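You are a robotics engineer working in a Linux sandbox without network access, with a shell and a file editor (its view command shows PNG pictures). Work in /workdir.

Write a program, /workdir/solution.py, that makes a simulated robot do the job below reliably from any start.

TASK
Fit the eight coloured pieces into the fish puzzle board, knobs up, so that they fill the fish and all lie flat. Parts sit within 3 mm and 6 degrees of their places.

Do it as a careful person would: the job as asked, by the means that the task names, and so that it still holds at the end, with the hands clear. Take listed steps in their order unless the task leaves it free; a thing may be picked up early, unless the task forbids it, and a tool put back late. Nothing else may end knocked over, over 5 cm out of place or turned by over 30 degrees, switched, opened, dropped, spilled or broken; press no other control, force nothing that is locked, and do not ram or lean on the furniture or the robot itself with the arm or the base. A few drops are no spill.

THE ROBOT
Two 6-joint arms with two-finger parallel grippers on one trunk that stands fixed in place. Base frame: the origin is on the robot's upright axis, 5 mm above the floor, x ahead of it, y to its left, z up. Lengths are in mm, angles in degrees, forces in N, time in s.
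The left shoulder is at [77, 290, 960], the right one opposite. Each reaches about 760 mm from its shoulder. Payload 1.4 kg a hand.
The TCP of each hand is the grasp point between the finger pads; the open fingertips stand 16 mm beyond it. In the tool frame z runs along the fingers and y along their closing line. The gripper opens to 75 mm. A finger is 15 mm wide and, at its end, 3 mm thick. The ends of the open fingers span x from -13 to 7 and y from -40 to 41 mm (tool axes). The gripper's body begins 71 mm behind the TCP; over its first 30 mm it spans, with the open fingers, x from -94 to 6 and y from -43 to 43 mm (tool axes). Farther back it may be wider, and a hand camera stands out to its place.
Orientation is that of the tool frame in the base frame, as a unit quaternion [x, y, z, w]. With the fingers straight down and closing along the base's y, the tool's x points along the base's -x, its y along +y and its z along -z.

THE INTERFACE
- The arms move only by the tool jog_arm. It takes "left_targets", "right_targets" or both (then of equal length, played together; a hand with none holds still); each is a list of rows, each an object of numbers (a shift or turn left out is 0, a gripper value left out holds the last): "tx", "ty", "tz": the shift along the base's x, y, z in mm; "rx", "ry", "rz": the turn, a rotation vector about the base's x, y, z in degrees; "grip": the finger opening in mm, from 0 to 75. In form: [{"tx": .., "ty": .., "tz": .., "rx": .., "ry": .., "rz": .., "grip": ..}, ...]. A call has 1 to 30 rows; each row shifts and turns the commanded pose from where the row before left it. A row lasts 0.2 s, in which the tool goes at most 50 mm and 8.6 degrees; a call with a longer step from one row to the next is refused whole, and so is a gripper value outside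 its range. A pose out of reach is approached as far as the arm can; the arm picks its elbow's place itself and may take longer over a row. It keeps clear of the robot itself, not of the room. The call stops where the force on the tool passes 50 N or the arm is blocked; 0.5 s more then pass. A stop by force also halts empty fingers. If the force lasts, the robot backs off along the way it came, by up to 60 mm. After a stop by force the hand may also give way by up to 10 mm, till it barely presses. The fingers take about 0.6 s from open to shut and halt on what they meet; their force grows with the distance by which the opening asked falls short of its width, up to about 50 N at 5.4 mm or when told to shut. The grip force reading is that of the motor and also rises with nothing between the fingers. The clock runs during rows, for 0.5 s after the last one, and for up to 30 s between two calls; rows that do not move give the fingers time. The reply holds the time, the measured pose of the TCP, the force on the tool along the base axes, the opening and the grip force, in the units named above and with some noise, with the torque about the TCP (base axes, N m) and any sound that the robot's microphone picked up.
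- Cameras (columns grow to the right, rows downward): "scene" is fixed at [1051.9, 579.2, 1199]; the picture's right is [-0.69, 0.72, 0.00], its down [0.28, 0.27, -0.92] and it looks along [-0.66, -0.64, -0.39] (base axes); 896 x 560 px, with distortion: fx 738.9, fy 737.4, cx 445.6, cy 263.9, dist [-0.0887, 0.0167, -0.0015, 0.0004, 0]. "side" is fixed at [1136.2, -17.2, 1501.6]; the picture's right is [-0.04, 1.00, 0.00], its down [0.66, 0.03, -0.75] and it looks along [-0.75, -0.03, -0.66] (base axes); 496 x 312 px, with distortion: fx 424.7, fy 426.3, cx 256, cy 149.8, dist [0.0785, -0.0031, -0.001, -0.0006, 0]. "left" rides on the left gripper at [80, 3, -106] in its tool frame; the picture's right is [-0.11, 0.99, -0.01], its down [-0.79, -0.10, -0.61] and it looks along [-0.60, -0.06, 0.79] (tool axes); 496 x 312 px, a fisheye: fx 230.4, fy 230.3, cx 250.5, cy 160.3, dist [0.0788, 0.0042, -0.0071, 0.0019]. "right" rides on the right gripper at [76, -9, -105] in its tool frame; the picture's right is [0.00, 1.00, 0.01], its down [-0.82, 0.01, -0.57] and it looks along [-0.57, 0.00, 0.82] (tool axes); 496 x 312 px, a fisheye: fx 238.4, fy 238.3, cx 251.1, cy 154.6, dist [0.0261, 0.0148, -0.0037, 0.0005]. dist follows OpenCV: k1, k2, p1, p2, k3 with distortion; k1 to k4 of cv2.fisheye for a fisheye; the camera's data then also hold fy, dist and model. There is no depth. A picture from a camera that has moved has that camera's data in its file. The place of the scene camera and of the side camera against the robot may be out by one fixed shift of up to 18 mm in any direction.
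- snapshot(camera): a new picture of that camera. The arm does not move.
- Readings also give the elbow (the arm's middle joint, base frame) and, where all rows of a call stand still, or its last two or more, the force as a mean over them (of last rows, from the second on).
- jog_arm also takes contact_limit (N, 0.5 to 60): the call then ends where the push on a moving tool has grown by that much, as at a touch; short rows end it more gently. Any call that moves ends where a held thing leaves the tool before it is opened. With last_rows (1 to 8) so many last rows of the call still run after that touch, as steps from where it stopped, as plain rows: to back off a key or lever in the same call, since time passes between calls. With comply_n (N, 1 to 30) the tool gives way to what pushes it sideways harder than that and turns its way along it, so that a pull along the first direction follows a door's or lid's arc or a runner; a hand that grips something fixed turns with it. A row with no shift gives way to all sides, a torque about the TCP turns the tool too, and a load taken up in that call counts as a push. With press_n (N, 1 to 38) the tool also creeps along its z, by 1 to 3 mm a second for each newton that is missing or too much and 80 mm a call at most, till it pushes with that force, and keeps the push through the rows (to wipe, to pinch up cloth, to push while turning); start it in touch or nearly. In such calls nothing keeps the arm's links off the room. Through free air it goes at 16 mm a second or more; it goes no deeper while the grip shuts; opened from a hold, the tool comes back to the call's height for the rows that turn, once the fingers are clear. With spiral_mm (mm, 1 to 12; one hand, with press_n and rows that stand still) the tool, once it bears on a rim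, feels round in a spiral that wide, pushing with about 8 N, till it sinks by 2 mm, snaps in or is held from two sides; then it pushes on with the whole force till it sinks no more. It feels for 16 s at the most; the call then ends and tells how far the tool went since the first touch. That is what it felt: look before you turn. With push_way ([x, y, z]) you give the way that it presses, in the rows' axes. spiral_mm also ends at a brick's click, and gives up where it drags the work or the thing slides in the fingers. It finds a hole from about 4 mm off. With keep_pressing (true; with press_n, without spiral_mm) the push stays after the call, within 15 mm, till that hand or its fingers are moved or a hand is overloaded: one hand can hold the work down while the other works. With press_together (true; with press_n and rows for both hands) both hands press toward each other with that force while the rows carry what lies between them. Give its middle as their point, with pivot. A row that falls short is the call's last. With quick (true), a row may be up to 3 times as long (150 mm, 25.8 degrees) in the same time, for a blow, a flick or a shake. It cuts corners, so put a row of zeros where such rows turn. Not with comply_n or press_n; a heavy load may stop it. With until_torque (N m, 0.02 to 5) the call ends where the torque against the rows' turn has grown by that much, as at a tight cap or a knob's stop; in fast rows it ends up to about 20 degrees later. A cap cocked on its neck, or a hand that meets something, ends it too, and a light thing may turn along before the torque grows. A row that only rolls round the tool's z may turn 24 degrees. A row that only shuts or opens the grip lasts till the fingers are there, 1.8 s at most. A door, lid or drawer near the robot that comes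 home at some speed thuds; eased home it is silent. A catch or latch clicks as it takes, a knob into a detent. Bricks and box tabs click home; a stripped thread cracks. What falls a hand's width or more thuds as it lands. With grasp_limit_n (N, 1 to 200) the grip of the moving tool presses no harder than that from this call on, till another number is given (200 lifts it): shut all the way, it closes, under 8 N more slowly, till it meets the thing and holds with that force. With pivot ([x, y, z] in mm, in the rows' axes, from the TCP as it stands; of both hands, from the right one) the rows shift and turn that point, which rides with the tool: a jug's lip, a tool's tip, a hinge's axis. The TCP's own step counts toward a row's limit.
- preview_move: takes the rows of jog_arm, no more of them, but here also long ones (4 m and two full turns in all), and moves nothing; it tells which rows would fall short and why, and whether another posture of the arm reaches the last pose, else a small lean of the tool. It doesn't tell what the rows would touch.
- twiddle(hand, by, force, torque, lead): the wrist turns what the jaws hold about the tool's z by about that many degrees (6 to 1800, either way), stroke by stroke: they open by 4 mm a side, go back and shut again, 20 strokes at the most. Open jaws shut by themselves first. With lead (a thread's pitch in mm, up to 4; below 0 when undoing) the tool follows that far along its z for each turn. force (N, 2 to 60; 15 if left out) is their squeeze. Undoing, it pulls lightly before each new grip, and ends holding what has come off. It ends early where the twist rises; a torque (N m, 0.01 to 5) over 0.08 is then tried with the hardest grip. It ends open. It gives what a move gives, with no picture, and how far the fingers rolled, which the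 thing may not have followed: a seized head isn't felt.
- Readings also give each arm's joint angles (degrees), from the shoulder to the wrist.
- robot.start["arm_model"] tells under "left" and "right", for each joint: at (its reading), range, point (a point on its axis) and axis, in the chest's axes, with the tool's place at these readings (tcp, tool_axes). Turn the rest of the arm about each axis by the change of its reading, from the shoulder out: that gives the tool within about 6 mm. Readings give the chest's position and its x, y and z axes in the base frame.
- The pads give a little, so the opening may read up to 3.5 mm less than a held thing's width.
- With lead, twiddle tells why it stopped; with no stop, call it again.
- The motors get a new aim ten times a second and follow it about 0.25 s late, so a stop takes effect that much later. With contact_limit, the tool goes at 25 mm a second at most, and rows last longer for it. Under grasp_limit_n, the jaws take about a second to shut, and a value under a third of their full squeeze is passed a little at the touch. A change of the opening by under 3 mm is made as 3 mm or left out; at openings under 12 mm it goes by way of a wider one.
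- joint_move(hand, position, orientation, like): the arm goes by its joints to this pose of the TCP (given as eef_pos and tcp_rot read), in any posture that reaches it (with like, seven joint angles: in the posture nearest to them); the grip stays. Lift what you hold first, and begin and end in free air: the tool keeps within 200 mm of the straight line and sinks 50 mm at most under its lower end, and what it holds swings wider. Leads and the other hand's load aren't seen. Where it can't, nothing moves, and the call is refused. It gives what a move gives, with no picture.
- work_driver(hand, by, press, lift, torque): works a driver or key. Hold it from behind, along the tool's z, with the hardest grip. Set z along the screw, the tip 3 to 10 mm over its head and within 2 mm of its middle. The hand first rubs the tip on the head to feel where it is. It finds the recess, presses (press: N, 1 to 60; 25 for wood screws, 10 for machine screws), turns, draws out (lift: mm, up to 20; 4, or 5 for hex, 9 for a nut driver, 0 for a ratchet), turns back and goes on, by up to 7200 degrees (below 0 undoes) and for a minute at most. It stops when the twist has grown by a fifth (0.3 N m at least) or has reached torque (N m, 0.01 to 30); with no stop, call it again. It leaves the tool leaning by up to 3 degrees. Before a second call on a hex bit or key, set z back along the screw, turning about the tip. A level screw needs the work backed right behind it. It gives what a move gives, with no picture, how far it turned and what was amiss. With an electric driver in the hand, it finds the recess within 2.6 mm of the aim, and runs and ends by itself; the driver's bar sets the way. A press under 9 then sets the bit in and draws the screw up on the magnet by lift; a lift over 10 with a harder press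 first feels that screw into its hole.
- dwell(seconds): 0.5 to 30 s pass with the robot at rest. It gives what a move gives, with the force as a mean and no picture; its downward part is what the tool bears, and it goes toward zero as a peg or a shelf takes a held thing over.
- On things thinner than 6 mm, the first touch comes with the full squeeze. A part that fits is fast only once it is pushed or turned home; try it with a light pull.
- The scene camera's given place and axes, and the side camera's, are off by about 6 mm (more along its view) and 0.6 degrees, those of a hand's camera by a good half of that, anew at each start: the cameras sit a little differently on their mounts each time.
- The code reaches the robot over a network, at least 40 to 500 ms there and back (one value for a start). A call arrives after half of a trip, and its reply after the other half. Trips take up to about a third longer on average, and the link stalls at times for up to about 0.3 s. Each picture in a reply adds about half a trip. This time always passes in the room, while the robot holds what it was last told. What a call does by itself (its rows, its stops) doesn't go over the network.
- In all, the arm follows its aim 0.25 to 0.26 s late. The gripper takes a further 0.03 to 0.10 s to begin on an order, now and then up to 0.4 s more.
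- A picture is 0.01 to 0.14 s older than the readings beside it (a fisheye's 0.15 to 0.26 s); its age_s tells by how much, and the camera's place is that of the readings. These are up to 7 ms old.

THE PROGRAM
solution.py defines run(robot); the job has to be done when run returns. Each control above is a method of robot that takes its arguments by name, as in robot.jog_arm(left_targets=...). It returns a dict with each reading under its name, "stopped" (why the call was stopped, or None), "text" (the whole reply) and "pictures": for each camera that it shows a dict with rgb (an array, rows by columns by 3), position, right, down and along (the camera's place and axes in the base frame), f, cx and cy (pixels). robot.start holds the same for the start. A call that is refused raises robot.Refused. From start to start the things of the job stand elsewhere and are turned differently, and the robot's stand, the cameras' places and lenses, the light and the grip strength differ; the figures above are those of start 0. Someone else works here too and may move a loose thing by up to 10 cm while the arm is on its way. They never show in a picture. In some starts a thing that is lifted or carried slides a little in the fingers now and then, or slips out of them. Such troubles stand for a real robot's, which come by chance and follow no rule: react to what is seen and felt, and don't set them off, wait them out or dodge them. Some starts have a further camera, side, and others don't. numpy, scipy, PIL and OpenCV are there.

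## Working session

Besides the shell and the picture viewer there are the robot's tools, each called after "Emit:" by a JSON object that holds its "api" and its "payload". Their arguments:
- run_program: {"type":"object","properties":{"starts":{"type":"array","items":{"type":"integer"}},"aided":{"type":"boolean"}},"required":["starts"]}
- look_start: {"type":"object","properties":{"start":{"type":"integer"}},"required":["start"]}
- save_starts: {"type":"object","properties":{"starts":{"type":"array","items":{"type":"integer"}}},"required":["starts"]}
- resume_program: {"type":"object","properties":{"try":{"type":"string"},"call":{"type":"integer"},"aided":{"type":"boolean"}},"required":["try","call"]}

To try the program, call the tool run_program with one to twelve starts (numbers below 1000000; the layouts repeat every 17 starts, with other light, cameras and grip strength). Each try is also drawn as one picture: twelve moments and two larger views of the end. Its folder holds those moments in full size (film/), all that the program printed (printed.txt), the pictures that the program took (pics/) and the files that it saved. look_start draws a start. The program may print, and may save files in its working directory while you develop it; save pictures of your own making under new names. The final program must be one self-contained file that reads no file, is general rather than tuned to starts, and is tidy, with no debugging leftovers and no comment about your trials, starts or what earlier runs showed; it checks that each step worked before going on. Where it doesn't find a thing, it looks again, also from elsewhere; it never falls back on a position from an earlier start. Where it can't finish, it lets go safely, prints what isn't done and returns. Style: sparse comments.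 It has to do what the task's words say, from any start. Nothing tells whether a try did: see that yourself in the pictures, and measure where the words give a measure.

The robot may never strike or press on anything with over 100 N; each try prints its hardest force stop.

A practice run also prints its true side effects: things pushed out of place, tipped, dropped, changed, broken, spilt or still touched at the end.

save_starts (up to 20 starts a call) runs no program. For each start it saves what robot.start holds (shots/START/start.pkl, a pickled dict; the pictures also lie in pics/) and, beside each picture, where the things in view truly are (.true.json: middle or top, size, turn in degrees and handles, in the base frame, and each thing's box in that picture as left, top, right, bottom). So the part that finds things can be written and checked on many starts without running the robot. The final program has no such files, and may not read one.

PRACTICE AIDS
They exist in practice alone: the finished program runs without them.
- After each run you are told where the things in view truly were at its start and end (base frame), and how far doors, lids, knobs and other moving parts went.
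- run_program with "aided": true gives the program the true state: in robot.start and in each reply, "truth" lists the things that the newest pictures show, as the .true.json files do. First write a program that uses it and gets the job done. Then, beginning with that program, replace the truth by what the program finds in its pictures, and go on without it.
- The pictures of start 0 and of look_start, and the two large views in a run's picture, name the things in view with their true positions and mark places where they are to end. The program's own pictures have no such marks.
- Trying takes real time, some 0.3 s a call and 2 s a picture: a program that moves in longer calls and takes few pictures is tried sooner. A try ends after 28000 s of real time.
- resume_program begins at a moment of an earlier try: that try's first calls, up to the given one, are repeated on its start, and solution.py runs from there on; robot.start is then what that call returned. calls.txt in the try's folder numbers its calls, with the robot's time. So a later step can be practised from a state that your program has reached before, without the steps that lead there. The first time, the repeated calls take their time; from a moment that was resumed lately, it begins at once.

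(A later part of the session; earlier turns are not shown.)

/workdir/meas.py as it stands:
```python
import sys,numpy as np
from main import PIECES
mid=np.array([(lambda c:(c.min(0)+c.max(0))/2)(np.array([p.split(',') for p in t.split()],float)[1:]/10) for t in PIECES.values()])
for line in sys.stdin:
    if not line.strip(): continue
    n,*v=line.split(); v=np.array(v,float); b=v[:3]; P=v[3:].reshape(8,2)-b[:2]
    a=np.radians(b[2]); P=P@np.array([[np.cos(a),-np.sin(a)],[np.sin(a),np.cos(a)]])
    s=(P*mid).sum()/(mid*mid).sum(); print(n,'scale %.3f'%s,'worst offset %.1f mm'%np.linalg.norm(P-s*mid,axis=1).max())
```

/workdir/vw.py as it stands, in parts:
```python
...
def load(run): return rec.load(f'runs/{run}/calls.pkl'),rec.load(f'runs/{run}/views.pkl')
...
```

Emit:
{"api": "run_program", "payload": {"starts": [213,215,216,217,218,219,220,221,222,224,225,226]}}

```text
start 213: the program ran to its end; ended at 830 s after 618 calls; force stops 0; side effects: none; picture: runs/033_start213/film.png
truly, at the start (base frame, mm): fish puzzle board middle [549.0, -202.0, 762.0], turned -89.0 degrees; yellow puzzle piece middle [468.0, 340.0, 766.0], turned 180.0 degrees; teal puzzle piece middle [408.0, -41.0, 766.0], turned -34.0 degrees; white puzzle piece middle [413.0, 43.0, 766.0], turned -1.0 degrees; orange puzzle piece middle [537.0, 18.0, 766.0], turned 71.0 degrees; blue puzzle piece middle [441.0, -444.0, 766.0], turned 147.0 degrees; red puzzle piece middle [392.0, -278.0, 766.0], turned 5.0 degrees; green puzzle piece middle [494.0, 139.0, 766.0], turned -147.0 degrees; purple puzzle piece middle [619.0, -412.0, 766.0], turned 94.0 degrees; tall table carton back long flap middle [733.0, 407.0, 900.0], turned to -0.0 degrees (shut 0.0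, open 110.0); tall table carton first short flap middle [741.0, 353.0, 895.0], turned to -0.0 degrees (shut 0.0, open 110.0); flat table carton back long flap middle [671.0, 186.0, 820.0], turned to -0.0 degrees (shut 0.0, open 110.0)
truly, at the end (base frame, mm): fish puzzle board middle [549.0, -202.0, 762.0], turned -89.0 degrees; yellow puzzle piece middle [547.0, -112.0, 781.0], turned -90.0 degrees; teal puzzle piece middle [573.0, -152.0, 781.0], turned -89.0 degrees; white puzzle piece middle [531.0, -157.0, 781.0], turned -89.0 degrees; orange puzzle piece middle [548.0, -197.0, 781.0], turned -89.0 degrees; blue puzzle piece middle [549.0, -239.0, 781.0], turned -89.0 degrees; red puzzle piece middle [550.0, -286.0, 781.0], turned -89.0 degrees; green puzzle piece middle [603.0, -195.0, 781.0], turned -89.0 degrees; purple puzzle piece middle [495.0, -205.0, 781.0], turned -88.0 degrees
truly, parts that move: tall table carton back long flap turns from 0 (shut) to 110 (open) degrees: -0 at the start, -0 to -0 on the way, -0 at the end; tall table carton first short flap turns from 0 (shut) to 110 (open) degrees: -0 at the start, -0 to -0 on the way, -0 at the end; flat table carton back long flap turns from 0 (shut) to 110 (open) degrees: -0 at the start, -0 to -0 on the way, -0 at the end; flat table carton first short flap turns from 0 (shut) to 110 (open) degrees: -0 at the start, -0 to -0 on the way, -0 at the end; tall table carton front long flap turns from 0 (shut) to 110 (open) degrees: -0 at the start, -0 to -0 on the way, -0 at the end; flat table carton second short flap turns from 0 (shut) to 110 (open) degrees: -0 at the start, -0 to -0 on the way, -0 at the end; flat table carton front long flap turns from 0 (shut) to 110 (open) degrees: -0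 at the start, -0 to -0 on the way, -0 at the end
All eight pieces lie flat in the board.

start 215: the program ran to its end; ended at 840 s after 528 calls; force stops 0; side effects: none; picture: runs/033_start215/film.png
truly, at the start (base frame, mm): fish puzzle board middle [469.0, -118.0, 769.0], turned 4.0 degrees; yellow puzzle piece middle [521.0, -393.0, 773.0], turned 48.0 degrees; teal puzzle piece middle [377.0, 178.0, 773.0], turned 173.0 degrees; white puzzle piece middle [418.0, -409.0, 773.0], turned -39.0 degrees; orange puzzle piece middle [389.0, 38.0, 773.0], turned 108.0 degrees; blue puzzle piece middle [540.0, -307.0, 773.0], turned -91.0 degrees; red puzzle piece middle [368.0, -312.0, 773.0], turned 75.0 degrees; green puzzle piece middle [590.0, 59.0, 773.0], turned -40.0 degrees; purple puzzle piece middle [422.0, 432.0, 773.0], turned 8.0 degrees; flat table carton first short flap middle [617.0, 211.0, 822.0], turned to -0.0 degrees (shut 0.0, open 110.0); flat table carton back long flap middle [607.0, 280.0, 827.0], turned to -0.0 degrees (shut 0.0, open 110.0); flat table carton front long flap middle [654.0, 271.0, 827.0], turned to -0.0 degrees (shut 0.0, open 110.0); flat table carton middle [630.0, 276.0, 790.0], turned 78.0 degrees
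truly, at the end (base frame, mm): fish puzzle board middle [469.0, -118.0, 769.0], turned 4.0 degrees; yellow puzzle piece middle [378.0, -124.0, 788.0], turned 3.0 degrees; teal puzzle piece middle [417.0, -96.0, 788.0], turned 3.0 degrees; white puzzle piece middle [425.0, -137.0, 788.0], turned 3.0 degrees; orange puzzle piece middle [464.0, -119.0, 788.0], turned 4.0 degrees; blue puzzle piece middle [506.0, -116.0, 788.0], turned 4.0 degrees; red puzzle piece middle [551.0, -113.0, 788.0], turned 4.0 degrees; green puzzle piece middle [459.0, -65.0, 788.0], turned 3.0 degrees; purple puzzle piece middle [475.0, -171.0, 788.0], turned 3.0 degrees; flat table carton back long flap middle [607.0, 280.0, 827.0], turned to -0.0 degrees (shut 0.0, open 110.0); tall table carton first short flap middle [650.0, 493.0, 907.0], turned to -0.0 degrees (shut 0.0, open 110.0); flat table carton first short flap middle [617.0, 211.0, 822.0], turned to -0.0 degrees (shut 0.0, open 110.0); tall table carton back long flap middle [676.0, 544.0, 912.0], turned to -0.0 degrees (shut 0.0, open 110.0); flat table carton middle [630.0, 276.0, 790.0], turned 78.0 degrees; flat table carton front long flap middle [654.0, 271.0, 827.0], turned to -0.0 degrees (shut 0.0, open 110.0); tall table carton front long flap middle [705.0, 484.0, 912.0], turned to -0.0 degrees (shut 0.0, open 110.0)
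truly, parts that move: flat table carton first short flap turns from 0 (shut) to 110 (open) degrees: -0 at the start, -0 to -0 on the way, -0 at the end; flat table carton back long flap turns from 0 (shut) to 110 (open) degrees: -0 at the start, -0 to -0 on the way, -0 at the end; flat table carton front long flap turns from 0 (shut) to 110 (open) degrees: -0 at the start, -0 to -0 on the way, -0 at the end; tall table carton first short flap turns from 0 (shut) to 110 (open) degrees: -0 at the start, -0 to -0 on the way, -0 at the end; tall table carton back long flap turns from 0 (shut) to 110 (open) degrees: -0 at the start, -0 to -0 on the way, -0 at the end; tall table carton front long flap turns from 0 (shut) to 110 (open) degrees: -0 at the start, -0 to -0 on the way, -0 at the end; tall table carton second short flap turns from 0 (shut) to 110 (open) degrees: -0 at the start, -0 to -0 on the way, -0 at the end; flat table carton second short flap turns from 0 (shut) to 110 (open) degrees: -0 at the start, -0 to -0 on the way, -0 at the end
Trying again: lost sight of the green piece.
All eight pieces lie flat in the board.

start 216: the program ran to its end; ended at 1063 s after 618 calls; force stops 0; side effects: none; picture: runs/033_start216/film.png
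truly, at the start (base frame, mm): fish puzzle board middle [527.0, -152.0, 759.0], turned -85.0 degrees; yellow puzzle piece middle [380.0, 198.0, 762.0], turned 128.0 degrees; teal puzzle piece middle [420.0, -351.0, 762.0], turned 82.0 degrees; white puzzle piece middle [506.0, 276.0, 762.0], turned 24.0 degrees; orange puzzle piece middle [355.0, 47.0, 762.0], turned 13.0 degrees; blue puzzle piece middle [556.0, -356.0, 762.0], turned 76.0 degrees; red puzzle piece middle [456.0, 94.0, 762.0], turned 33.0 degrees; green puzzle piece middle [390.0, -135.0, 762.0], turned -105.0 degrees; purple puzzle piece middle [459.0, -463.0, 762.0], turned -166.0 degrees; flat table carton first short flap middle [633.0, 159.0, 814.0], turned to -0.0 degrees (shut 0.0, open 110.0); flat table carton back long flap middle [615.0, 228.0, 818.0], turned to -0.0 degrees (shut 0.0, open 110.0)
truly, at the end (base frame, mm): fish puzzle board middle [527.0, -152.0, 759.0], turned -85.0 degrees; yellow puzzle piece middle [518.0, -65.0, 777.0], turned -85.0 degrees; teal puzzle piece middle [546.0, -103.0, 777.0], turned -85.0 degrees; white puzzle piece middle [507.0, -111.0, 777.0], turned -85.0 degrees; orange puzzle piece middle [526.0, -148.0, 777.0], turned -84.0 degrees; blue puzzle piece middle [530.0, -188.0, 777.0], turned -84.0 degrees; red puzzle piece middle [534.0, -232.0, 777.0], turned -84.0 degrees; green puzzle piece middle [578.0, -141.0, 777.0], turned -84.0 degrees; purple puzzle piece middle [475.0, -160.0, 777.0], turned -84.0 degrees; flat table carton back long flap middle [615.0, 228.0, 818.0], turned to -0.0 degrees (shut 0.0, open 110.0); flat table carton second short flap middle [646.0, 293.0, 814.0], turned to -0.0 degrees (shut 0.0, open 110.0); tall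 table carton back long flap middle [698.0, 420.0, 891.0], turned to -0.0 degrees (shut 0.0, open 110.0)
truly, parts that move: flat table carton first short flap turns from 0 (shut) to 110 (open) degrees: -0 at the start, -0 to -0 on the way, -0 at the end; flat table carton back long flap turns from 0 (shut) to 110 (open) degrees: -0 at the start, -0 to -0 on the way, -0 at the end; flat table carton front long flap turns from 0 (shut) to 110 (open) degrees: -0 at the start, -0 to -0 on the way, -0 at the end; flat table carton second short flap turns from 0 (shut) to 110 (open) degrees: -0 at the start, -0 to -0 on the way, -0 at the end; tall table carton back long flap turns from 0 (shut) to 110 (open) degrees: -0 at the start, -0 to -0 on the way, -0 at the end; tall table carton first short flap turns from 0 (shut) to 110 (open) degrees: -0 at the start, -0 to -0 on the way, -0 at the end; tall table carton front long flap turns from 0 (shut) to 110 (open) degrees: -0 at the start, -0 to -0 on the way, -0 at the end; tall table carton second short flap turns from 0 (shut) to 110 (open) degrees: -0 at the start, -0 to -0 on the way, -0 at the end
Trying again: lost sight of the yellow piece.
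All eight pieces lie flat in the board.

start 217: the program ran to its end; ended at 994 s after 632 calls; force stops 0; side effects: none; picture: runs/033_start217/film.png
truly, at the start (base frame, mm): fish puzzle board middle [437.0, -128.0, 766.0], turned -81.0 degrees; yellow puzzle piece middle [269.0, -149.0, 770.0], turned -58.0 degrees; teal puzzle piece middle [404.0, 302.0, 770.0], turned -47.0 degrees; white puzzle piece middle [292.0, -450.0, 770.0], turned 15.0 degrees; orange puzzle piece middle [330.0, 106.0, 770.0], turned 73.0 degrees; blue puzzle piece middle [483.0, -359.0, 770.0], turned -129.0 degrees; red puzzle piece middle [274.0, 289.0, 770.0], turned 74.0 degrees; green puzzle piece middle [386.0, 168.0, 770.0], turned 2.0 degrees; purple puzzle piece middle [331.0, -358.0, 770.0], turned -59.0 degrees; flat table carton back long flap middle [511.0, 243.0, 826.0], turned to -0.0 degrees (shut 0.0, open 110.0); flat table carton first short flap middle [526.0, 170.0, 822.0], turned to -0.0 degrees (shut 0.0, open 110.0); flat table carton front long flap middle [562.0, 236.0, 826.0], turned to -0.0 degrees (shut 0.0, open 110.0); flat table carton second short flap middle [547.0, 309.0, 822.0], turned to -0.0 degrees (shut 0.0, open 110.0); flat table carton middle [536.0, 240.0, 787.0], turned 82.0 degrees; dark red pen middle [603.0, 242.0, 760.0], turned 82.0 degrees
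truly, at the end (base frame, mm): fish puzzle board middle [437.0, -128.0, 766.0], turned -81.0 degrees; yellow puzzle piece middle [421.0, -28.0, 787.0], turned -82.0 degrees; teal puzzle piece middle [456.0, -70.0, 787.0], turned -81.0 degrees; white puzzle piece middle [411.0, -82.0, 787.0], turned -82.0 degrees; orange puzzle piece middle [436.0, -123.0, 787.0], turned -81.0 degrees; blue puzzle piece middle [443.0, -170.0, 787.0], turned -81.0 degrees; red puzzle piece middle [451.0, -220.0, 787.0], turned -81.0 degrees; green puzzle piece middle [496.0, -113.0, 787.0], turned -81.0 degrees; purple puzzle piece middle [378.0, -140.0, 787.0], turned -81.0 degrees; tall table carton back long flap middle [571.0, 508.0, 909.0], turned to -0.0 degrees (shut 0.0, open 110.0); flat table carton back long flap middle [511.0, 243.0, 826.0], turned to -0.0 degrees (shut 0.0, open 110.0); flat table carton second short flap middle [547.0, 309.0, 822.0], turned to -0.0 degrees (shut 0.0, open 110.0); tall table carton first short flap middle [611.0, 467.0, 904.0], turned to -0.0 degrees (shut 0.0, open 110.0); flat table carton front long flap middle [562.0, 236.0, 826.0], turned to -0.0 degrees (shut 0.0, open 110.0); flat table carton middle [536.0, 240.0, 787.0], turned 82.0 degrees; flat table carton first short flap middle [526.0, 170.0, 822.0], turned to -0.0 degrees (shut 0.0, open 110.0)
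truly, parts that move: flat table carton back long flap turns from 0 (shut) to 110 (open) degrees: -0 at the start, -0 to -0 on the way, -0 at the end; flat table carton first short flap turns from 0 (shut) to 110 (open) degrees: -0 at the start, -0 to -0 on the way, -0 at the end; flat table carton front long flap turns from 0 (shut) to 110 (open) degrees: -0 at the start, -0 to -0 on the way, -0 at the end; flat table carton second short flap turns from 0 (shut) to 110 (open) degrees: -0 at the start, -0 to -0 on the way, -0 at the end; tall table carton back long flap turns from 0 (shut) to 110 (open) degrees: -0 at the start, -0 to -0 on the way, -0 at the end; tall table carton first short flap turns from 0 (shut) to 110 (open) degrees: -0 at the start, -0 to -0 on the way, -0 at the end; tall table carton front long flap turns from 0 (shut) to 110 (open) degrees: -0 at the start, -0 to -0 on the way, -0 at the end
Trying again: the left arm stopped: stopped in row 9 (left hand): the held thing left the tool; the commanded pose is now the measured one.
All eight pieces lie flat in the board.

start 218: the program ran to its end; ended at 873 s after 563 calls; force stops 0; side effects: none; picture: runs/033_start218/film.png
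truly, at the start (base frame, mm): fish puzzle board middle [354.0, -141.0, 770.0], turned 7.0 degrees; yellow puzzle piece middle [310.0, 173.0, 774.0], turned 73.0 degrees; teal puzzle piece middle [417.0, 366.0, 774.0], turned 161.0 degrees; white puzzle piece middle [303.0, -307.0, 774.0], turned 44.0 degrees; orange puzzle piece middle [439.0, -295.0, 774.0], turned -108.0 degrees; blue puzzle piece middle [416.0, -393.0, 774.0], turned 133.0 degrees; red puzzle piece middle [285.0, -399.0, 774.0], turned 95.0 degrees; green puzzle piece middle [426.0, 64.0, 774.0], turned 76.0 degrees; purple puzzle piece middle [312.0, 282.0, 774.0], turned -145.0 degrees; flat table carton first short flap middle [525.0, 184.0, 826.0], turned to -0.0 degrees (shut 0.0, open 110.0); flat table carton back long flap middle [516.0, 258.0, 831.0], turned to -0.0 degrees (shut 0.0, open 110.0); flat table carton front long flap middle [566.0, 246.0, 831.0], turned to -0.0 degrees (shut 0.0, open 110.0); flat table carton middle [541.0, 252.0, 791.0], turned 77.0 degrees; flat table carton second short flap middle [557.0, 320.0, 826.0], turned to -0.0 degrees (shut 0.0, open 110.0); carving wrapped in paper middle [648.0, -178.0, 773.0], turned 173.0 degrees; dark red pen middle [610.0, 248.0, 765.0], turned 77.0 degrees
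truly, at the end (base frame, mm): fish puzzle board middle [354.0, -141.0, 770.0], turned 7.0 degrees; yellow puzzle piece middle [254.0, -153.0, 791.0], turned 7.0 degrees; teal puzzle piece middle [295.0, -119.0, 791.0], turned 7.0 degrees; white puzzle piece middle [306.0, -165.0, 791.0], turned 6.0 degrees; orange puzzle piece middle [348.0, -142.0, 791.0], turned 7.0 degrees; blue puzzle piece middle [395.0, -137.0, 791.0], turned 7.0 degrees; red puzzle piece middle [446.0, -130.0, 791.0], turned 7.0 degrees; green puzzle piece middle [341.0, -82.0, 791.0], turned 6.0 degrees; purple puzzle piece middle [363.0, -200.0, 791.0], turned 7.0 degrees; flat table carton back long flap middle [516.0, 258.0, 831.0], turned to -0.0 degrees (shut 0.0, open 110.0); flat table carton second short flap middle [557.0, 320.0, 826.0], turned to -0.0 degrees (shut 0.0, open 110.0); flat table carton front long flap middle [566.0, 246.0, 831.0], turned to -0.0 degrees (shut 0.0, open 110.0); flat table carton middle [541.0, 252.0, 791.0], turned 77.0 degrees; tall table carton back long flap middle [618.0, 538.0, 900.0], turned to -0.0 degrees (shut 0.0, open 110.0); flat table carton first short flap middle [525.0, 184.0, 826.0], turned to -0.0 degrees (shut 0.0, open 110.0); tall table carton front long flap middle [640.0, 480.0, 900.0], turned to -0.0 degrees (shut 0.0, open 110.0)
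truly, parts that move: flat table carton first short flap turns from 0 (shut) to 110 (open) degrees: -0 at the start, -0 to -0 on the way, -0 at the end; flat table carton back long flap turns from 0 (shut) to 110 (open) degrees: -0 at the start, -0 to -0 on the way, -0 at the end; flat table carton front long flap turns from 0 (shut) to 110 (open) degrees: -0 at the start, -0 to -0 on the way, -0 at the end; flat table carton second short flap turns from 0 (shut) to 110 (open) degrees: -0 at the start, -0 to -0 on the way, -0 at the end; tall table carton first short flap turns from 0 (shut) to 110 (open) degrees: -0 at the start, -0 to -0 on the way, -0 at the end; tall table carton back long flap turns from 0 (shut) to 110 (open) degrees: -0 at the start, -0 to -0 on the way, -0 at the end; tall table carton front long flap turns from 0 (shut) to 110 (open) degrees: -0 at the start, -0 to -0 on the way, -0 at the end
All eight pieces lie flat in the board.

start 219: the program ran to its end; ended at 1156 s after 816 calls; force stops 0; side effects: none; picture: runs/033_start219/film.png
truly, at the start (base frame, mm): fish puzzle board middle [540.0, -268.0, 752.0], turned 101.0 degrees; yellow puzzle piece middle [452.0, 240.0, 755.0], turned 57.0 degrees; teal puzzle piece middle [571.0, 4.0, 755.0], turned 117.0 degrees; white puzzle piece middle [409.0, -475.0, 755.0], turned -147.0 degrees; orange puzzle piece middle [371.0, 64.0, 755.0], turned 145.0 degrees; blue puzzle piece middle [655.0, -488.0, 755.0], turned 123.0 degrees; red puzzle piece middle [371.0, -113.0, 755.0], turned 175.0 degrees; green puzzle piece middle [522.0, -493.0, 755.0], turned 140.0 degrees; purple puzzle piece middle [351.0, 301.0, 755.0], turned 52.0 degrees; flat table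 carton back long flap middle [590.0, 192.0, 809.0], turned to -0.0 degrees (shut 0.0, open 110.0); flat table carton first short flap middle [607.0, 124.0, 805.0], turned to -0.0 degrees (shut 0.0, open 110.0); flat table carton front long flap middle [638.0, 187.0, 809.0], turned to -0.0 degrees (shut 0.0, open 110.0); flat table carton middle [614.0, 190.0, 771.0], turned 84.0 degrees; flat table carton second short flap middle [621.0, 256.0, 805.0], turned to -0.0 degrees (shut 0.0, open 110.0)
truly, at the end (base frame, mm): fish puzzle board middle [540.0, -268.0, 752.0], turned 101.0 degrees; yellow puzzle piece middle [559.0, -364.0, 772.0], turned 101.0 degrees; teal puzzle piece middle [522.0, -326.0, 772.0], turned 102.0 degrees; white puzzle piece middle [565.0, -312.0, 772.0], turned 102.0 degrees; orange puzzle piece middle [540.0, -273.0, 772.0], turned 101.0 degrees; blue puzzle piece middle [532.0, -228.0, 772.0], turned 100.0 degrees; red puzzle piece middle [523.0, -178.0, 772.0], turned 101.0 degrees; green puzzle piece middle [482.0, -285.0, 772.0], turned 101.0 degrees; purple puzzle piece middle [596.0, -255.0, 772.0], turned 101.0 degrees; tall table carton back long flap middle [642.0, 446.0, 900.0], turned to -0.0 degrees (shut 0.0, open 110.0); tall table carton first short flap middle [642.0, 387.0, 895.0], turned to -0.0 degrees (shut 0.0, open 110.0); flat table carton second short flap middle [621.0, 256.0, 805.0], turned to -0.0 degrees (shut 0.0, open 110.0); flat table carton back long flap middle [590.0, 192.0, 809.0], turned to -0.0 degrees (shut 0.0, open 110.0); tall table carton middle [670.0, 426.0, 816.0], turned 55.0 degrees; tall table carton front long flap middle [698.0, 406.0, 900.0], turned to -0.0 degrees (shut 0.0, open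 110.0)
truly, parts that move: flat table carton back long flap turns from 0 (shut) to 110 (open) degrees: -0 at the start, -0 to -0 on the way, -0 at the end; flat table carton first short flap turns from 0 (shut) to 110 (open) degrees: -0 at the start, -0 to -0 on the way, -0 at the end; flat table carton front long flap turns from 0 (shut) to 110 (open) degrees: -0 at the start, -0 to -0 on the way, -0 at the end; flat table carton second short flap turns from 0 (shut) to 110 (open) degrees: -0 at the start, -0 to -0 on the way, -0 at the end; tall table carton first short flap turns from 0 (shut) to 110 (open) degrees: -0 at the start, -0 to -0 on the way, -0 at the end; tall table carton back long flap turns from 0 (shut) to 110 (open) degrees: -0 at the start, -0 to -0 on the way, -0 at the end; tall table carton front long flap turns from 0 (shut) to 110 (open) degrees: -0 at the start, -0 to -0 on the way, -0 at the end
Trying again: lost sight of the white piece.
Trying again: the white piece does not go in.
All eight pieces lie flat in the board.

start 220: the program ran to its end; ended at 893 s after 580 calls; force stops 0; side effects: none; picture: runs/033_start220/film.png
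truly, at the start (base frame, mm): fish puzzle board middle [563.0, -115.0, 763.0], turned -82.0 degrees; yellow puzzle piece middle [646.0, -432.0, 767.0], turned -3.0 degrees; teal puzzle piece middle [392.0, -50.0, 767.0], turned 12.0 degrees; white puzzle piece middle [406.0, -182.0, 767.0], turned -164.0 degrees; orange puzzle piece middle [475.0, -434.0, 767.0], turned -38.0 degrees; blue puzzle piece middle [526.0, 164.0, 767.0], turned 173.0 degrees; red puzzle piece middle [387.0, 134.0, 767.0], turned 106.0 degrees; green puzzle piece middle [396.0, 258.0, 767.0], turned -32.0 degrees; purple puzzle piece middle [605.0, -320.0, 767.0], turned 175.0 degrees; tall table carton back long flap middle [628.0, 476.0, 906.0], turned to -0.0 degrees (shut 0.0, open 110.0); tall table carton first short flap middle [666.0, 433.0, 901.0], turned to -0.0 degrees (shut 0.0, open 110.0); flat table carton back long flap middle [616.0, 237.0, 824.0], turned to -0.0 degrees (shut 0.0, open 110.0); tall table carton second short flap middle [657.0, 526.0, 901.0], turned to -0.0 degrees (shut 0.0, open 110.0); flat table carton second short flap middle [648.0, 305.0, 819.0], turned to -0.0 degrees (shut 0.0, open 110.0); tall table carton middle [661.0, 480.0, 825.0], turned 96.0 degrees; tall table carton front long flap middle [695.0, 483.0, 906.0], turned to -0.0 degrees (shut 0.0, open 110.0)
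truly, at the end (base frame, mm): fish puzzle board middle [563.0, -115.0, 763.0], turned -82.0 degrees; yellow puzzle piece middle [549.0, -16.0, 784.0], turned -83.0 degrees; teal puzzle piece middle [583.0, -58.0, 784.0], turned -82.0 degrees; white puzzle piece middle [538.0, -69.0, 784.0], turned -82.0 degrees; orange puzzle piece middle [562.0, -110.0, 784.0], turned -82.0 degrees; blue puzzle piece middle [569.0, -157.0, 784.0], turned -81.0 degrees; red puzzle piece middle [576.0, -207.0, 784.0], turned -82.0 degrees; green puzzle piece middle [621.0, -101.0, 784.0], turned -82.0 degrees; purple puzzle piece middle [505.0, -126.0, 784.0], turned -82.0 degrees; tall table carton back long flap middle [628.0, 476.0, 906.0], turned to -0.0 degrees (shut 0.0, open 110.0); tall table carton first short flap middle [666.0, 433.0, 901.0], turned to -0.0 degrees (shut 0.0, open 110.0); tall table carton second short flap middle [657.0, 526.0, 901.0], turned to -0.0 degrees (shut 0.0, open 110.0); flat table carton back long flap middle [616.0, 237.0, 824.0], turned to -0.0 degrees (shut 0.0, open 110.0); flat table carton second short flap middle [648.0, 305.0, 819.0], turned to -0.0 degrees (shut 0.0, open 110.0); tall table carton middle [661.0, 480.0, 825.0], turned 96.0 degrees; tall table carton front long flap middle [695.0, 483.0, 906.0], turned to -0.0 degrees (shut 0.0, open 110.0)
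truly, parts that move: tall table carton back long flap turns from 0 (shut) to 110 (open) degrees: -0 at the start, -0 to -0 on the way, -0 at the end; tall table carton first short flap turns from 0 (shut) to 110 (open) degrees: -0 at the start, -0 to -0 on the way, -0 at the end; flat table carton back long flap turns from 0 (shut) to 110 (open) degrees: -0 at the start, -0 to -0 on the way, -0 at the end; tall table carton second short flap turns from 0 (shut) to 110 (open) degrees: -0 at the start, -0 to -0 on the way, -0 at the end; flat table carton second short flap turns from 0 (shut) to 110 (open) degrees: -0 at the start, -0 to -0 on the way, -0 at the end; tall table carton front long flap turns from 0 (shut) to 110 (open) degrees: -0 at the start, -0 to -0 on the way, -0 at the end; flat table carton first short flap turns from 0 (shut) to 110 (open) degrees: -0 at the start, -0 to -0 on the way, -0 at the end; flat table carton front long flap turns from 0 (shut) to 110 (open) degrees: -0 at the start, -0 to -0 on the way, -0 at the end
Trying again: lost sight of the teal piece.
All eight pieces lie flat in the board.

start 221: the program ran to its end; ended at 1300 s after 764 calls; force stops 0; side effects: none; picture: runs/033_start221/film.png
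truly, at the start (base frame, mm): fish puzzle board middle [557.0, -109.0, 756.0], turned -92.0 degrees; yellow puzzle piece middle [578.0, -299.0, 759.0], turned 102.0 degrees; teal puzzle piece middle [367.0, 190.0, 759.0], turned 98.0 degrees; white puzzle piece middle [460.0, -390.0, 759.0], turned -103.0 degrees; orange puzzle piece middle [400.0, -217.0, 759.0], turned 137.0 degrees; blue puzzle piece middle [595.0, -398.0, 759.0], turned 28.0 degrees; red puzzle piece middle [403.0, -3.0, 759.0], turned 174.0 degrees; green puzzle piece middle [441.0, 158.0, 759.0], turned -64.0 degrees; purple puzzle piece middle [518.0, 373.0, 759.0], turned 160.0 degrees; flat table carton first short flap middle [651.0, 200.0, 814.0], turned to -0.0 degrees (shut 0.0, open 110.0); flat table carton back long flap middle [636.0, 274.0, 818.0], turned to -0.0 degrees (shut 0.0, open 110.0); flat table carton front long flap middle [687.0, 266.0, 818.0], turned to -0.0 degrees (shut 0.0, open 110.0); flat table carton middle [661.0, 270.0, 778.0], turned 82.0 degrees
truly, at the end (base frame, mm): fish puzzle board middle [557.0, -109.0, 756.0], turned -92.0 degrees; yellow puzzle piece middle [561.0, -19.0, 774.0], turned -93.0 degrees; teal puzzle piece middle [585.0, -61.0, 774.0], turned -93.0 degrees; white puzzle piece middle [542.0, -65.0, 774.0], turned -91.0 degrees; orange puzzle piece middle [557.0, -105.0, 774.0], turned -92.0 degrees; blue puzzle piece middle [556.0, -147.0, 774.0], turned -92.0 degrees; red puzzle piece middle [554.0, -193.0, 774.0], turned -92.0 degrees; green puzzle piece middle [612.0, -106.0, 774.0], turned -92.0 degrees; purple puzzle piece middle [504.0, -109.0, 774.0], turned -92.0 degrees; tall table carton first short flap middle [673.0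, 500.0, 892.0], turned to -0.0 degrees (shut 0.0, open 110.0); flat table carton back long flap middle [636.0, 274.0, 818.0], turned to -0.0 degrees (shut 0.0, open 110.0)
truly, parts that move: flat table carton first short flap turns from 0 (shut) to 110 (open) degrees: -0 at the start, -0 to -0 on the way, -0 at the end; flat table carton back long flap turns from 0 (shut) to 110 (open) degrees: -0 at the start, -0 to -0 on the way, -0 at the end; flat table carton front long flap turns from 0 (shut) to 110 (open) degrees: -0 at the start, -0 to -0 on the way, -0 at the end; tall table carton first short flap turns from 0 (shut) to 110 (open) degrees: -0 at the start, -0 to -0 on the way, -0 at the end; tall table carton back long flap turns from 0 (shut) to 110 (open) degrees: -0 at the start, -0 to -0 on the way, -0 at the end; flat table carton second short flap turns from 0 (shut) to 110 (open) degrees: -0 at the start, -0 to -0 on the way, -0 at the end; tall table carton front long flap turns from 0 (shut) to 110 (open) degrees: -0 at the start, -0 to -0 on the way, -0 at the end
Trying again: lost sight of the white piece.
All eight pieces lie flat in the board.

start 222: the program ran to its end; ended at 837 s after 565 calls; force stops 0; side effects: none; picture: runs/033_start222/film.png
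truly, at the start (base frame, mm): fish puzzle board middle [497.0, -185.0, 766.0], turned -75.0 degrees; yellow puzzle piece middle [339.0, -226.0, 770.0], turned -47.0 degrees; teal puzzle piece middle [459.0, 176.0, 770.0], turned 24.0 degrees; white puzzle piece middle [484.0, -475.0, 770.0], turned 1.0 degrees; orange puzzle piece middle [453.0, 41.0, 770.0], turned -168.0 degrees; blue puzzle piece middle [590.0, -488.0, 770.0], turned 99.0 degrees; red puzzle piece middle [407.0, -400.0, 770.0], turned 93.0 degrees; green puzzle piece middle [604.0, 24.0, 770.0], turned -171.0 degrees; purple puzzle piece middle [521.0, 275.0, 770.0], turned 17.0 degrees; flat table carton back long flap middle [628.0, 199.0, 825.0], turned to -0.0 degrees (shut 0.0, open 110.0); flat table carton first short flap middle [639.0, 128.0, 820.0], turned to -0.0 degrees (shut 0.0, open 110.0); flat table carton front long flap middle [676.0, 189.0, 825.0], turned to -0.0 degrees (shut 0.0, open 110.0); flat table carton middle [652.0, 194.0, 787.0], turned 79.0 degrees; flat table carton second short flap middle [665.0, 260.0, 820.0], turned to -0.0 degrees (shut 0.0, open 110.0); tall table carton first short flap middle [665.0, 365.0, 895.0], turned to -0.0 degrees (shut 0.0, open 110.0)
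truly, at the end (base frame, mm): fish puzzle board middle [497.0, -185.0, 766.0], turned -75.0 degrees; yellow puzzle piece middle [473.0, -94.0, 786.0], turned -75.0 degrees; teal puzzle piece middle [510.0, -129.0, 786.0], turned -75.0 degrees; white puzzle piece middle [470.0, -144.0, 786.0], turned -75.0 degrees; orange puzzle piece middle [496.0, -181.0, 786.0], turned -76.0 degrees; blue puzzle piece middle [507.0, -224.0, 786.0], turned -76.0 degrees; red puzzle piece middle [518.0, -270.0, 786.0], turned -75.0 degrees; green puzzle piece middle [551.0, -166.0, 786.0], turned -75.0 degrees; purple puzzle piece middle [444.0, -202.0, 786.0], turned -76.0 degrees; tall table carton back long flap middle [657.0, 418.0, 899.0], turned to -0.0 degrees (shut 0.0, open 110.0); tall table carton first short flap middle [665.0, 365.0, 895.0], turned to -0.0 degrees (shut 0.0, open 110.0)
truly, parts that move: flat table carton back long flap turns from 0 (shut) to 110 (open) degrees: -0 at the start, -0 to -0 on the way, -0 at the end; flat table carton first short flap turns from 0 (shut) to 110 (open) degrees: -0 at the start, -0 to -0 on the way, -0 at the end; flat table carton front long flap turns from 0 (shut) to 110 (open) degrees: -0 at the start, -0 to -0 on the way, -0 at the end; flat table carton second short flap turns from 0 (shut) to 110 (open) degrees: -0 at the start, -0 to -0 on the way, -0 at the end; tall table carton first short flap turns from 0 (shut) to 110 (open) degrees: -0 at the start, -0 to -0 on the way, -0 at the end; tall table carton back long flap turns from 0 (shut) to 110 (open) degrees: -0 at the start, -0 to -0 on the way, -0 at the end; tall table carton front long flap turns from 0 (shut) to 110 (open) degrees: -0 at the start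, -0 to -0 on the way, -0 at the end
Trying again: out of the left arm's reach.
All eight pieces lie flat in the board.

start 224: the program ran to its end; ended at 798 s after 616 calls; force stops 0; side effects: none; picture: runs/033_start224/film.png
truly, at the start (base frame, mm): fish puzzle board middle [526.0, -156.0, 754.0], turned -95.0 degrees; yellow puzzle piece middle [568.0, 72.0, 757.0], turned -159.0 degrees; teal puzzle piece middle [371.0, -87.0, 757.0], turned 58.0 degrees; white puzzle piece middle [572.0, -445.0, 757.0], turned 123.0 degrees; orange puzzle piece middle [448.0, 226.0, 757.0], turned -74.0 degrees; blue puzzle piece middle [416.0, -462.0, 757.0], turned -110.0 degrees; red puzzle piece middle [416.0, -359.0, 757.0], turned 76.0 degrees; green puzzle piece middle [606.0, -345.0, 757.0], turned 13.0 degrees; purple puzzle piece middle [468.0, 82.0, 757.0], turned 118.0 degrees; flat table carton first short flap middle [658.0, 150.0, 808.0], turned to -0.0 degrees (shut 0.0, open 110.0)
truly, at the end (base frame, mm): fish puzzle board middle [526.0, -156.0, 754.0], turned -95.0 degrees; yellow puzzle piece middle [534.0, -59.0, 774.0], turned -96.0 degrees; teal puzzle piece middle [557.0, -106.0, 774.0], turned -95.0 degrees; white puzzle piece middle [513.0, -107.0, 774.0], turned -95.0 degrees; orange puzzle piece middle [526.0, -151.0, 774.0], turned -95.0 degrees; blue puzzle piece middle [523.0, -196.0, 774.0], turned -95.0 degrees; red puzzle piece middle [518.0, -246.0, 774.0], turned -94.0 degrees; green puzzle piece middle [584.0, -155.0, 774.0], turned -95.0 degrees; purple puzzle piece middle [468.0, -154.0, 774.0], turned -94.0 degrees; tall table carton back long flap middle [680.0, 434.0, 880.0], turned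 to -0.0 degrees (shut 0.0, open 110.0); tall table carton first short flap middle [687.0, 384.0, 876.0], turned to -0.0 degrees (shut 0.0, open 110.0)
truly, parts that move: flat table carton first short flap turns from 0 (shut) to 110 (open) degrees: -0 at the start, -0 to -0 on the way, -0 at the end; flat table carton back long flap turns from 0 (shut) to 110 (open) degrees: -0 at the start, -0 to -0 on the way, -0 at the end; flat table carton front long flap turns from 0 (shut) to 110 (open) degrees: -0 at the start, -0 to -0 on the way, -0 at the end; flat table carton second short flap turns from 0 (shut) to 110 (open) degrees: -0 at the start, -0 to -0 on the way, -0 at the end; tall table carton first short flap turns from 0 (shut) to 110 (open) degrees: -0 at the start, -0 to -0 on the way, -0 at the end; tall table carton back long flap turns from 0 (shut) to 110 (open) degrees: -0 at the start, -0 to -0 on the way, -0 at the end; tall table carton second short flap turns from 0 (shut) to 110 (open) degrees: -0 at the start, -0 to -0 on the way, -0 at the end; tall table carton front long flap turns from 0 (shut) to 110 (open) degrees: -0 at the start, -0 to -0 on the way, -0 at the end
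All eight pieces lie flat in the board.

start 225: the program ran to its end; ended at 744 s after 500 calls; force stops 0; side effects: none; picture: runs/033_start225/film.png
truly, at the start (base frame, mm): fish puzzle board middle [365.0, -179.0, 758.0], turned -7.0 degrees; yellow puzzle piece middle [224.0, -419.0, 762.0], turned -85.0 degrees; teal puzzle piece middle [408.0, 164.0, 762.0], turned 6.0 degrees; white puzzle piece middle [442.0, -421.0, 762.0], turned 69.0 degrees; orange puzzle piece middle [396.0, 311.0, 762.0], turned -72.0 degrees; blue puzzle piece middle [317.0, 49.0, 762.0], turned -79.0 degrees; red puzzle piece middle [250.0, -345.0, 762.0], turned 89.0 degrees; green puzzle piece middle [508.0, 26.0, 762.0], turned 101.0 degrees; purple puzzle piece middle [327.0, -449.0, 762.0], turned -126.0 degrees; flat table carton first short flap middle [544.0, 135.0, 810.0], turned to -0.0 degrees (shut 0.0, open 110.0); flat table carton back long flap middle [541.0, 205.0, 815.0], turned to -0.0 degrees (shut 0.0, open 110.0); carving wrapped in paper middle [634.0, -240.0, 763.0], turned 168.0 degrees; pale pink wrapping sheet middle [630.0, -357.0, 752.0], its own corners [[744.0, -438.0, 748.0], [749.0, -281.0, 759.0], [518.0, -277.0, 755.0], [512.0, -431.0, 753.0]], 100% lying open; pale pink wrapping sheet middle [649.0, -397.0, 760.0], its own corners [[705.0, -526.0, 759.0], [747.0, -300.0, 774.0], [592.0, -270.0, 775.0], [551.0, -495.0, 747.0]], 100% lying open; flat table carton front long flap middle [587.0, 190.0, 815.0], turned to -0.0 degrees (shut 0.0, open 110.0); flat table carton middle [564.0, 197.0, 778.0], turned 72.0 degrees
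truly, at the end (base frame, mm): fish puzzle board middle [365.0, -179.0, 758.0], turned -7.0 degrees; yellow puzzle piece middle [266.0, -167.0, 779.0], turned -7.0 degrees; teal puzzle piece middle [313.0, -145.0, 779.0], turned -7.0 degrees; white puzzle piece middle [313.0, -191.0, 779.0], turned -8.0 degrees; orange puzzle piece middle [359.0, -179.0, 779.0], turned -7.0 degrees; blue puzzle piece middle [405.0, -185.0, 779.0], turned -7.0 degrees; red puzzle piece middle [455.0, -190.0, 779.0], turned -7.0 degrees; green puzzle piece middle [365.0, -119.0, 779.0], turned -7.0 degrees; purple puzzle piece middle [359.0, -238.0, 779.0], turned -7.0 degrees; tall table carton first short flap middle [618.0, 444.0, 881.0], turned to -0.0 degrees (shut 0.0, open 110.0); flat table carton back long flap middle [541.0, 205.0, 815.0], turned to -0.0 degrees (shut 0.0, open 110.0); flat table carton second short flap middle [584.0, 260.0, 810.0], turned to -0.0 degrees (shut 0.0, open 110.0); tall table carton back long flap middle [646.0, 487.0, 886.0], turned to -0.0 degrees (shut 0.0, open 110.0); tall table carton front long flap middle [667.0, 430.0, 886.0], turned to -0.0 degrees (shut 0.0, open 110.0); flat table carton middle [564.0, 197.0, 778.0], turned 72.0 degrees; flat table carton front long flap middle [587.0, 190.0, 815.0], turned to -0.0 degrees (shut 0.0, open 110.0)
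truly, parts that move: flat table carton first short flap turns from 0 (shut) to 110 (open) degrees: -0 at the start, -0 to -0 on the way, -0 at the end; flat table carton back long flap turns from 0 (shut) to 110 (open) degrees: -0 at the start, -0 to -0 on the way, -0 at the end; flat table carton front long flap turns from 0 (shut) to 110 (open) degrees: -0 at the start, -0 to -0 on the way, -0 at the end; flat table carton second short flap turns from 0 (shut) to 110 (open) degrees: -0 at the start, -0 to -0 on the way, -0 at the end; tall table carton first short flap turns from 0 (shut) to 110 (open) degrees: -0 at the start, -0 to -0 on the way, -0 at the end; tall table carton back long flap turns from 0 (shut) to 110 (open) degrees: -0 at the start, -0 to -0 on the way, -0 at the end; tall table carton front long flap turns from 0 (shut) to 110 (open) degrees: -0 at the start, -0 to -0 on the way, -0 at the end; tall table carton second short flap turns from 0 (shut) to 110 (open) degrees: -0 at the start, -0 to -0 on the way, -0 at the end
All eight pieces lie flat in the board.

start 226: the program ran to its end; ended at 814 s after 612 calls; force stops 0; side effects: none; picture: runs/033_start226/film.png
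truly, at the start (base frame, mm): fish puzzle board middle [497.0, -61.0, 761.0], turned 173.0 degrees; yellow puzzle piece middle [549.0, -408.0, 765.0], turned -1.0 degrees; teal puzzle piece middle [419.0, 135.0, 765.0], turned 21.0 degrees; white puzzle piece middle [550.0, 397.0, 765.0], turned -54.0 degrees; orange puzzle piece middle [379.0, -301.0, 765.0], turned -124.0 degrees; blue puzzle piece middle [448.0, -409.0, 765.0], turned -106.0 degrees; red puzzle piece middle [569.0, 87.0, 765.0], turned 106.0 degrees; green puzzle piece middle [531.0, -264.0, 765.0], turned 177.0 degrees; purple puzzle piece middle [426.0, 280.0, 765.0], turned 28.0 degrees; flat table carton back long flap middle [665.0, 246.0, 819.0], turned to -0.0 degrees (shut 0.0, open 110.0); flat table carton first short flap middle [670.0, 175.0, 815.0], turned to -0.0 degrees (shut 0.0, open 110.0); flat table carton front long flap middle [712.0, 232.0, 819.0], turned to -0.0 degrees (shut 0.0, open 110.0); flat table carton middle [689.0, 239.0, 782.0], turned 74.0 degrees
truly, at the end (base frame, mm): fish puzzle board middle [497.0, -61.0, 761.0], turned 173.0 degrees; yellow puzzle piece middle [590.0, -73.0, 781.0], turned 172.0 degrees; teal puzzle piece middle [544.0, -94.0, 781.0], turned 173.0 degrees; white puzzle piece middle [545.0, -51.0, 781.0], turned 173.0 degrees; orange puzzle piece middle [502.0, -63.0, 781.0], turned 173.0 degrees; blue puzzle piece middle [459.0, -58.0, 781.0], turned 173.0 degrees; red puzzle piece middle [412.0, -51.0, 781.0], turned 173.0 degrees; green puzzle piece middle [496.0, -118.0, 781.0], turned 173.0 degrees; purple puzzle piece middle [502.0, -7.0, 781.0], turned 174.0 degrees
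truly, parts that move: flat table carton back long flap turns from 0 (shut) to 110 (open) degrees: -0 at the start, -0 to -0 on the way, -0 at the end; flat table carton first short flap turns from 0 (shut) to 110 (open) degrees: -0 at the start, -0 to -0 on the way, -0 at the end; flat table carton front long flap turns from 0 (shut) to 110 (open) degrees: -0 at the start, -0 to -0 on the way, -0 at the end; tall table carton back long flap turns from 0 (shut) to 110 (open) degrees: -0 at the start, -0 to -0 on the way, -0 at the end; tall table carton first short flap turns from 0 (shut) to 110 (open) degrees: -0 at the start, -0 to -0 on the way, -0 at the end; tall table carton front long flap turns from 0 (shut) to 110 (open) degrees: -0 at the start, -0 to -0 on the way, -0 at the end; flat table carton second short flap turns from 0 (shut) to 110 (open) degrees: -0 at the start, -0 to -0 on the way, -0 at the end
All eight pieces lie flat in the board.
```

```bash
cd /workdir && cp solution.py solution_v7_final.py && cmp solution.py runs/033_start213/solution.py && echo same; python meas.py <<'E'
213 549 -202 -89 547 -112 573 -152 531 -157 548 -197 549 -239 550 -286 603 -195 495 -205
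215 469 -118 4 378 -124 417 -96 425 -137 464 -119 506 -116 551 -113 459 -65 475 -171
216 527 -152 -85 518 -65 546 -103 507 -111 526 -148 530 -188 534 -232 578 -141 475 -160
217 437 -128 -81 421 -28 456 -70 411 -82 436 -123 443 -170 451 -220 496 -113 378 -140
218 354 -141 7 254 -153 295 -119 306 -165 348 -142 395 -137 446 -130 341 -82 363 -200
219 540 -268 101 559 -364 522 -326 565 -312 540 -273 532 -228 523 -178 482 -285 596 -255
220 563 -115 -82 549 -16 583 -58 538 -69 562 -110 569 -157 576 -207 621 -101 505 -126
221 557 -109 -92 561 -19 585 -61 542 -65 557 -105 556 -147 554 -193 612 -106 504 -109
222 497 -185 -75 473 -94 510 -129 470 -144 496 -181 507 -224 518 -270 551 -166 444 -202
224 526 -156 -95 534 -59 557 -106 513 -107 526 -151 523 -196 518 -246 584 -155 468 -154
225 365 -179 -7 266 -167 313 -145 313 -191 359 -179 405 -185 455 -190 365 -119 359 -238
226 497 -61 173 590 -73 544 -94 545 -51 502 -63 459 -58 412 -51 496 -118 502 -7
E
python - <<'E' | head -20
import glob,json,numpy as np,itertools
for r in ('033_start222','030_start103','033_start217'):
    L=[]
    for f in sorted(glob.glob(f'runs/{r}/pics/*_left.json')):
        n=int(f.split('/')[-1][:3])
        if n>60: L.append((n,np.round(json.load(open(f))['position']).astype(int).tolist()))
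    print(r,L[:40])
E
```

```text
same
213 scale 0.956 worst offset 1.3 mm
215 scale 0.953 worst offset 1.6 mm
216 scale 0.919 worst offset 1.6 mm
217 scale 1.066 worst offset 1.0 mm
218 scale 1.064 worst offset 1.6 mm
219 scale 1.039 worst offset 1.6 mm
220 scale 1.055 worst offset 0.9 mm
221 scale 0.954 worst offset 1.0 mm
222 scale 0.996 worst offset 1.7 mm
224 scale 1.025 worst offset 1.2 mm
225 scale 1.051 worst offset 2.1 mm
226 scale 0.984 worst offset 2.0 mm
033_start222 [(64, [319, -68, 932]), (66, [266, 201, 1018]), (69, [481, 231, 1022]), (71, [190, 36, 1031]), (74, [379, 60, 968]), (76, [213, -8, 1060]), (137, [389, 59, 875]), (139, [394, 58, 830]), (142, [394, 58, 829]), (144, [394, 58, 829]), (149, [272, -80, 879]), (154, [272, -78, 872]), (457, [471, 90, 854]), (459, [473, 93, 811]), (461, [474, 94, 809]), (463, [474, 94, 809]), (466, [329, -66, 853]), (472, [327, -63, 847]), (477, [411, 127, 1079]), (529, [450, 182, 902]), (531, [450, 185, 855]), (533, [451, 185, 853]), (535, [451, 185, 853]), (538, [316, -19, 892]), (544, [316, -18, 892])]
030_start103 [(65, [356, -12, 953]), (67, [279, 193, 1016]), (70, [486, 219, 1018]), (72, [187, -4, 1030]), (75, [351, 135, 1036]), (78, [378, 84, 1055]), (141, [395, 66, 879]), (144, [397, 65, 834]), (146, [398, 64, 832]), (148, [398, 64, 832]), (153, [278, -63, 883]), (158, [278, -62, 876]), (468, [478, 86, 859]), (470, [480, 89, 813]), (472, [481, 91, 813]), (474, [481, 90, 813]), (478, [336, -60, 857]), (483, [336, -59, 852]), (488, [409, 131, 1074]), (556, [450, 336, 917]), (558, [454, 334, 871]), (560, [454, 334, 870]), (562, [454, 335, 870]), (565, [343, 100, 913]), (570, [342, 101, 912])]
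033_start217 [(64, [390, 50, 980]), (67, [214, 252, 1015]), (69, [425, 276, 1020]), (72, [191, 11, 1035]), (74, [240, -100, 1035]), (78, [288, 194, 1036]), (130, [298, 324, 908]), (132, [298, 326, 867]), (134, [298, 325, 867]), (158, [401, 278, 1064]), (161, [372, 376, 896]), (163, [372, 374, 854]), (165, [372, 374, 852]), (167, [372, 374, 852]), (172, [243, -45, 900]), (178, [244, -44, 898]), (484, [372, 267, 920]), (486, [371, 268, 879]), (488, [371, 269, 877]), (490, [371, 269, 877]), (493, [228, 46, 922]), (498, [230, 45, 925])]
```

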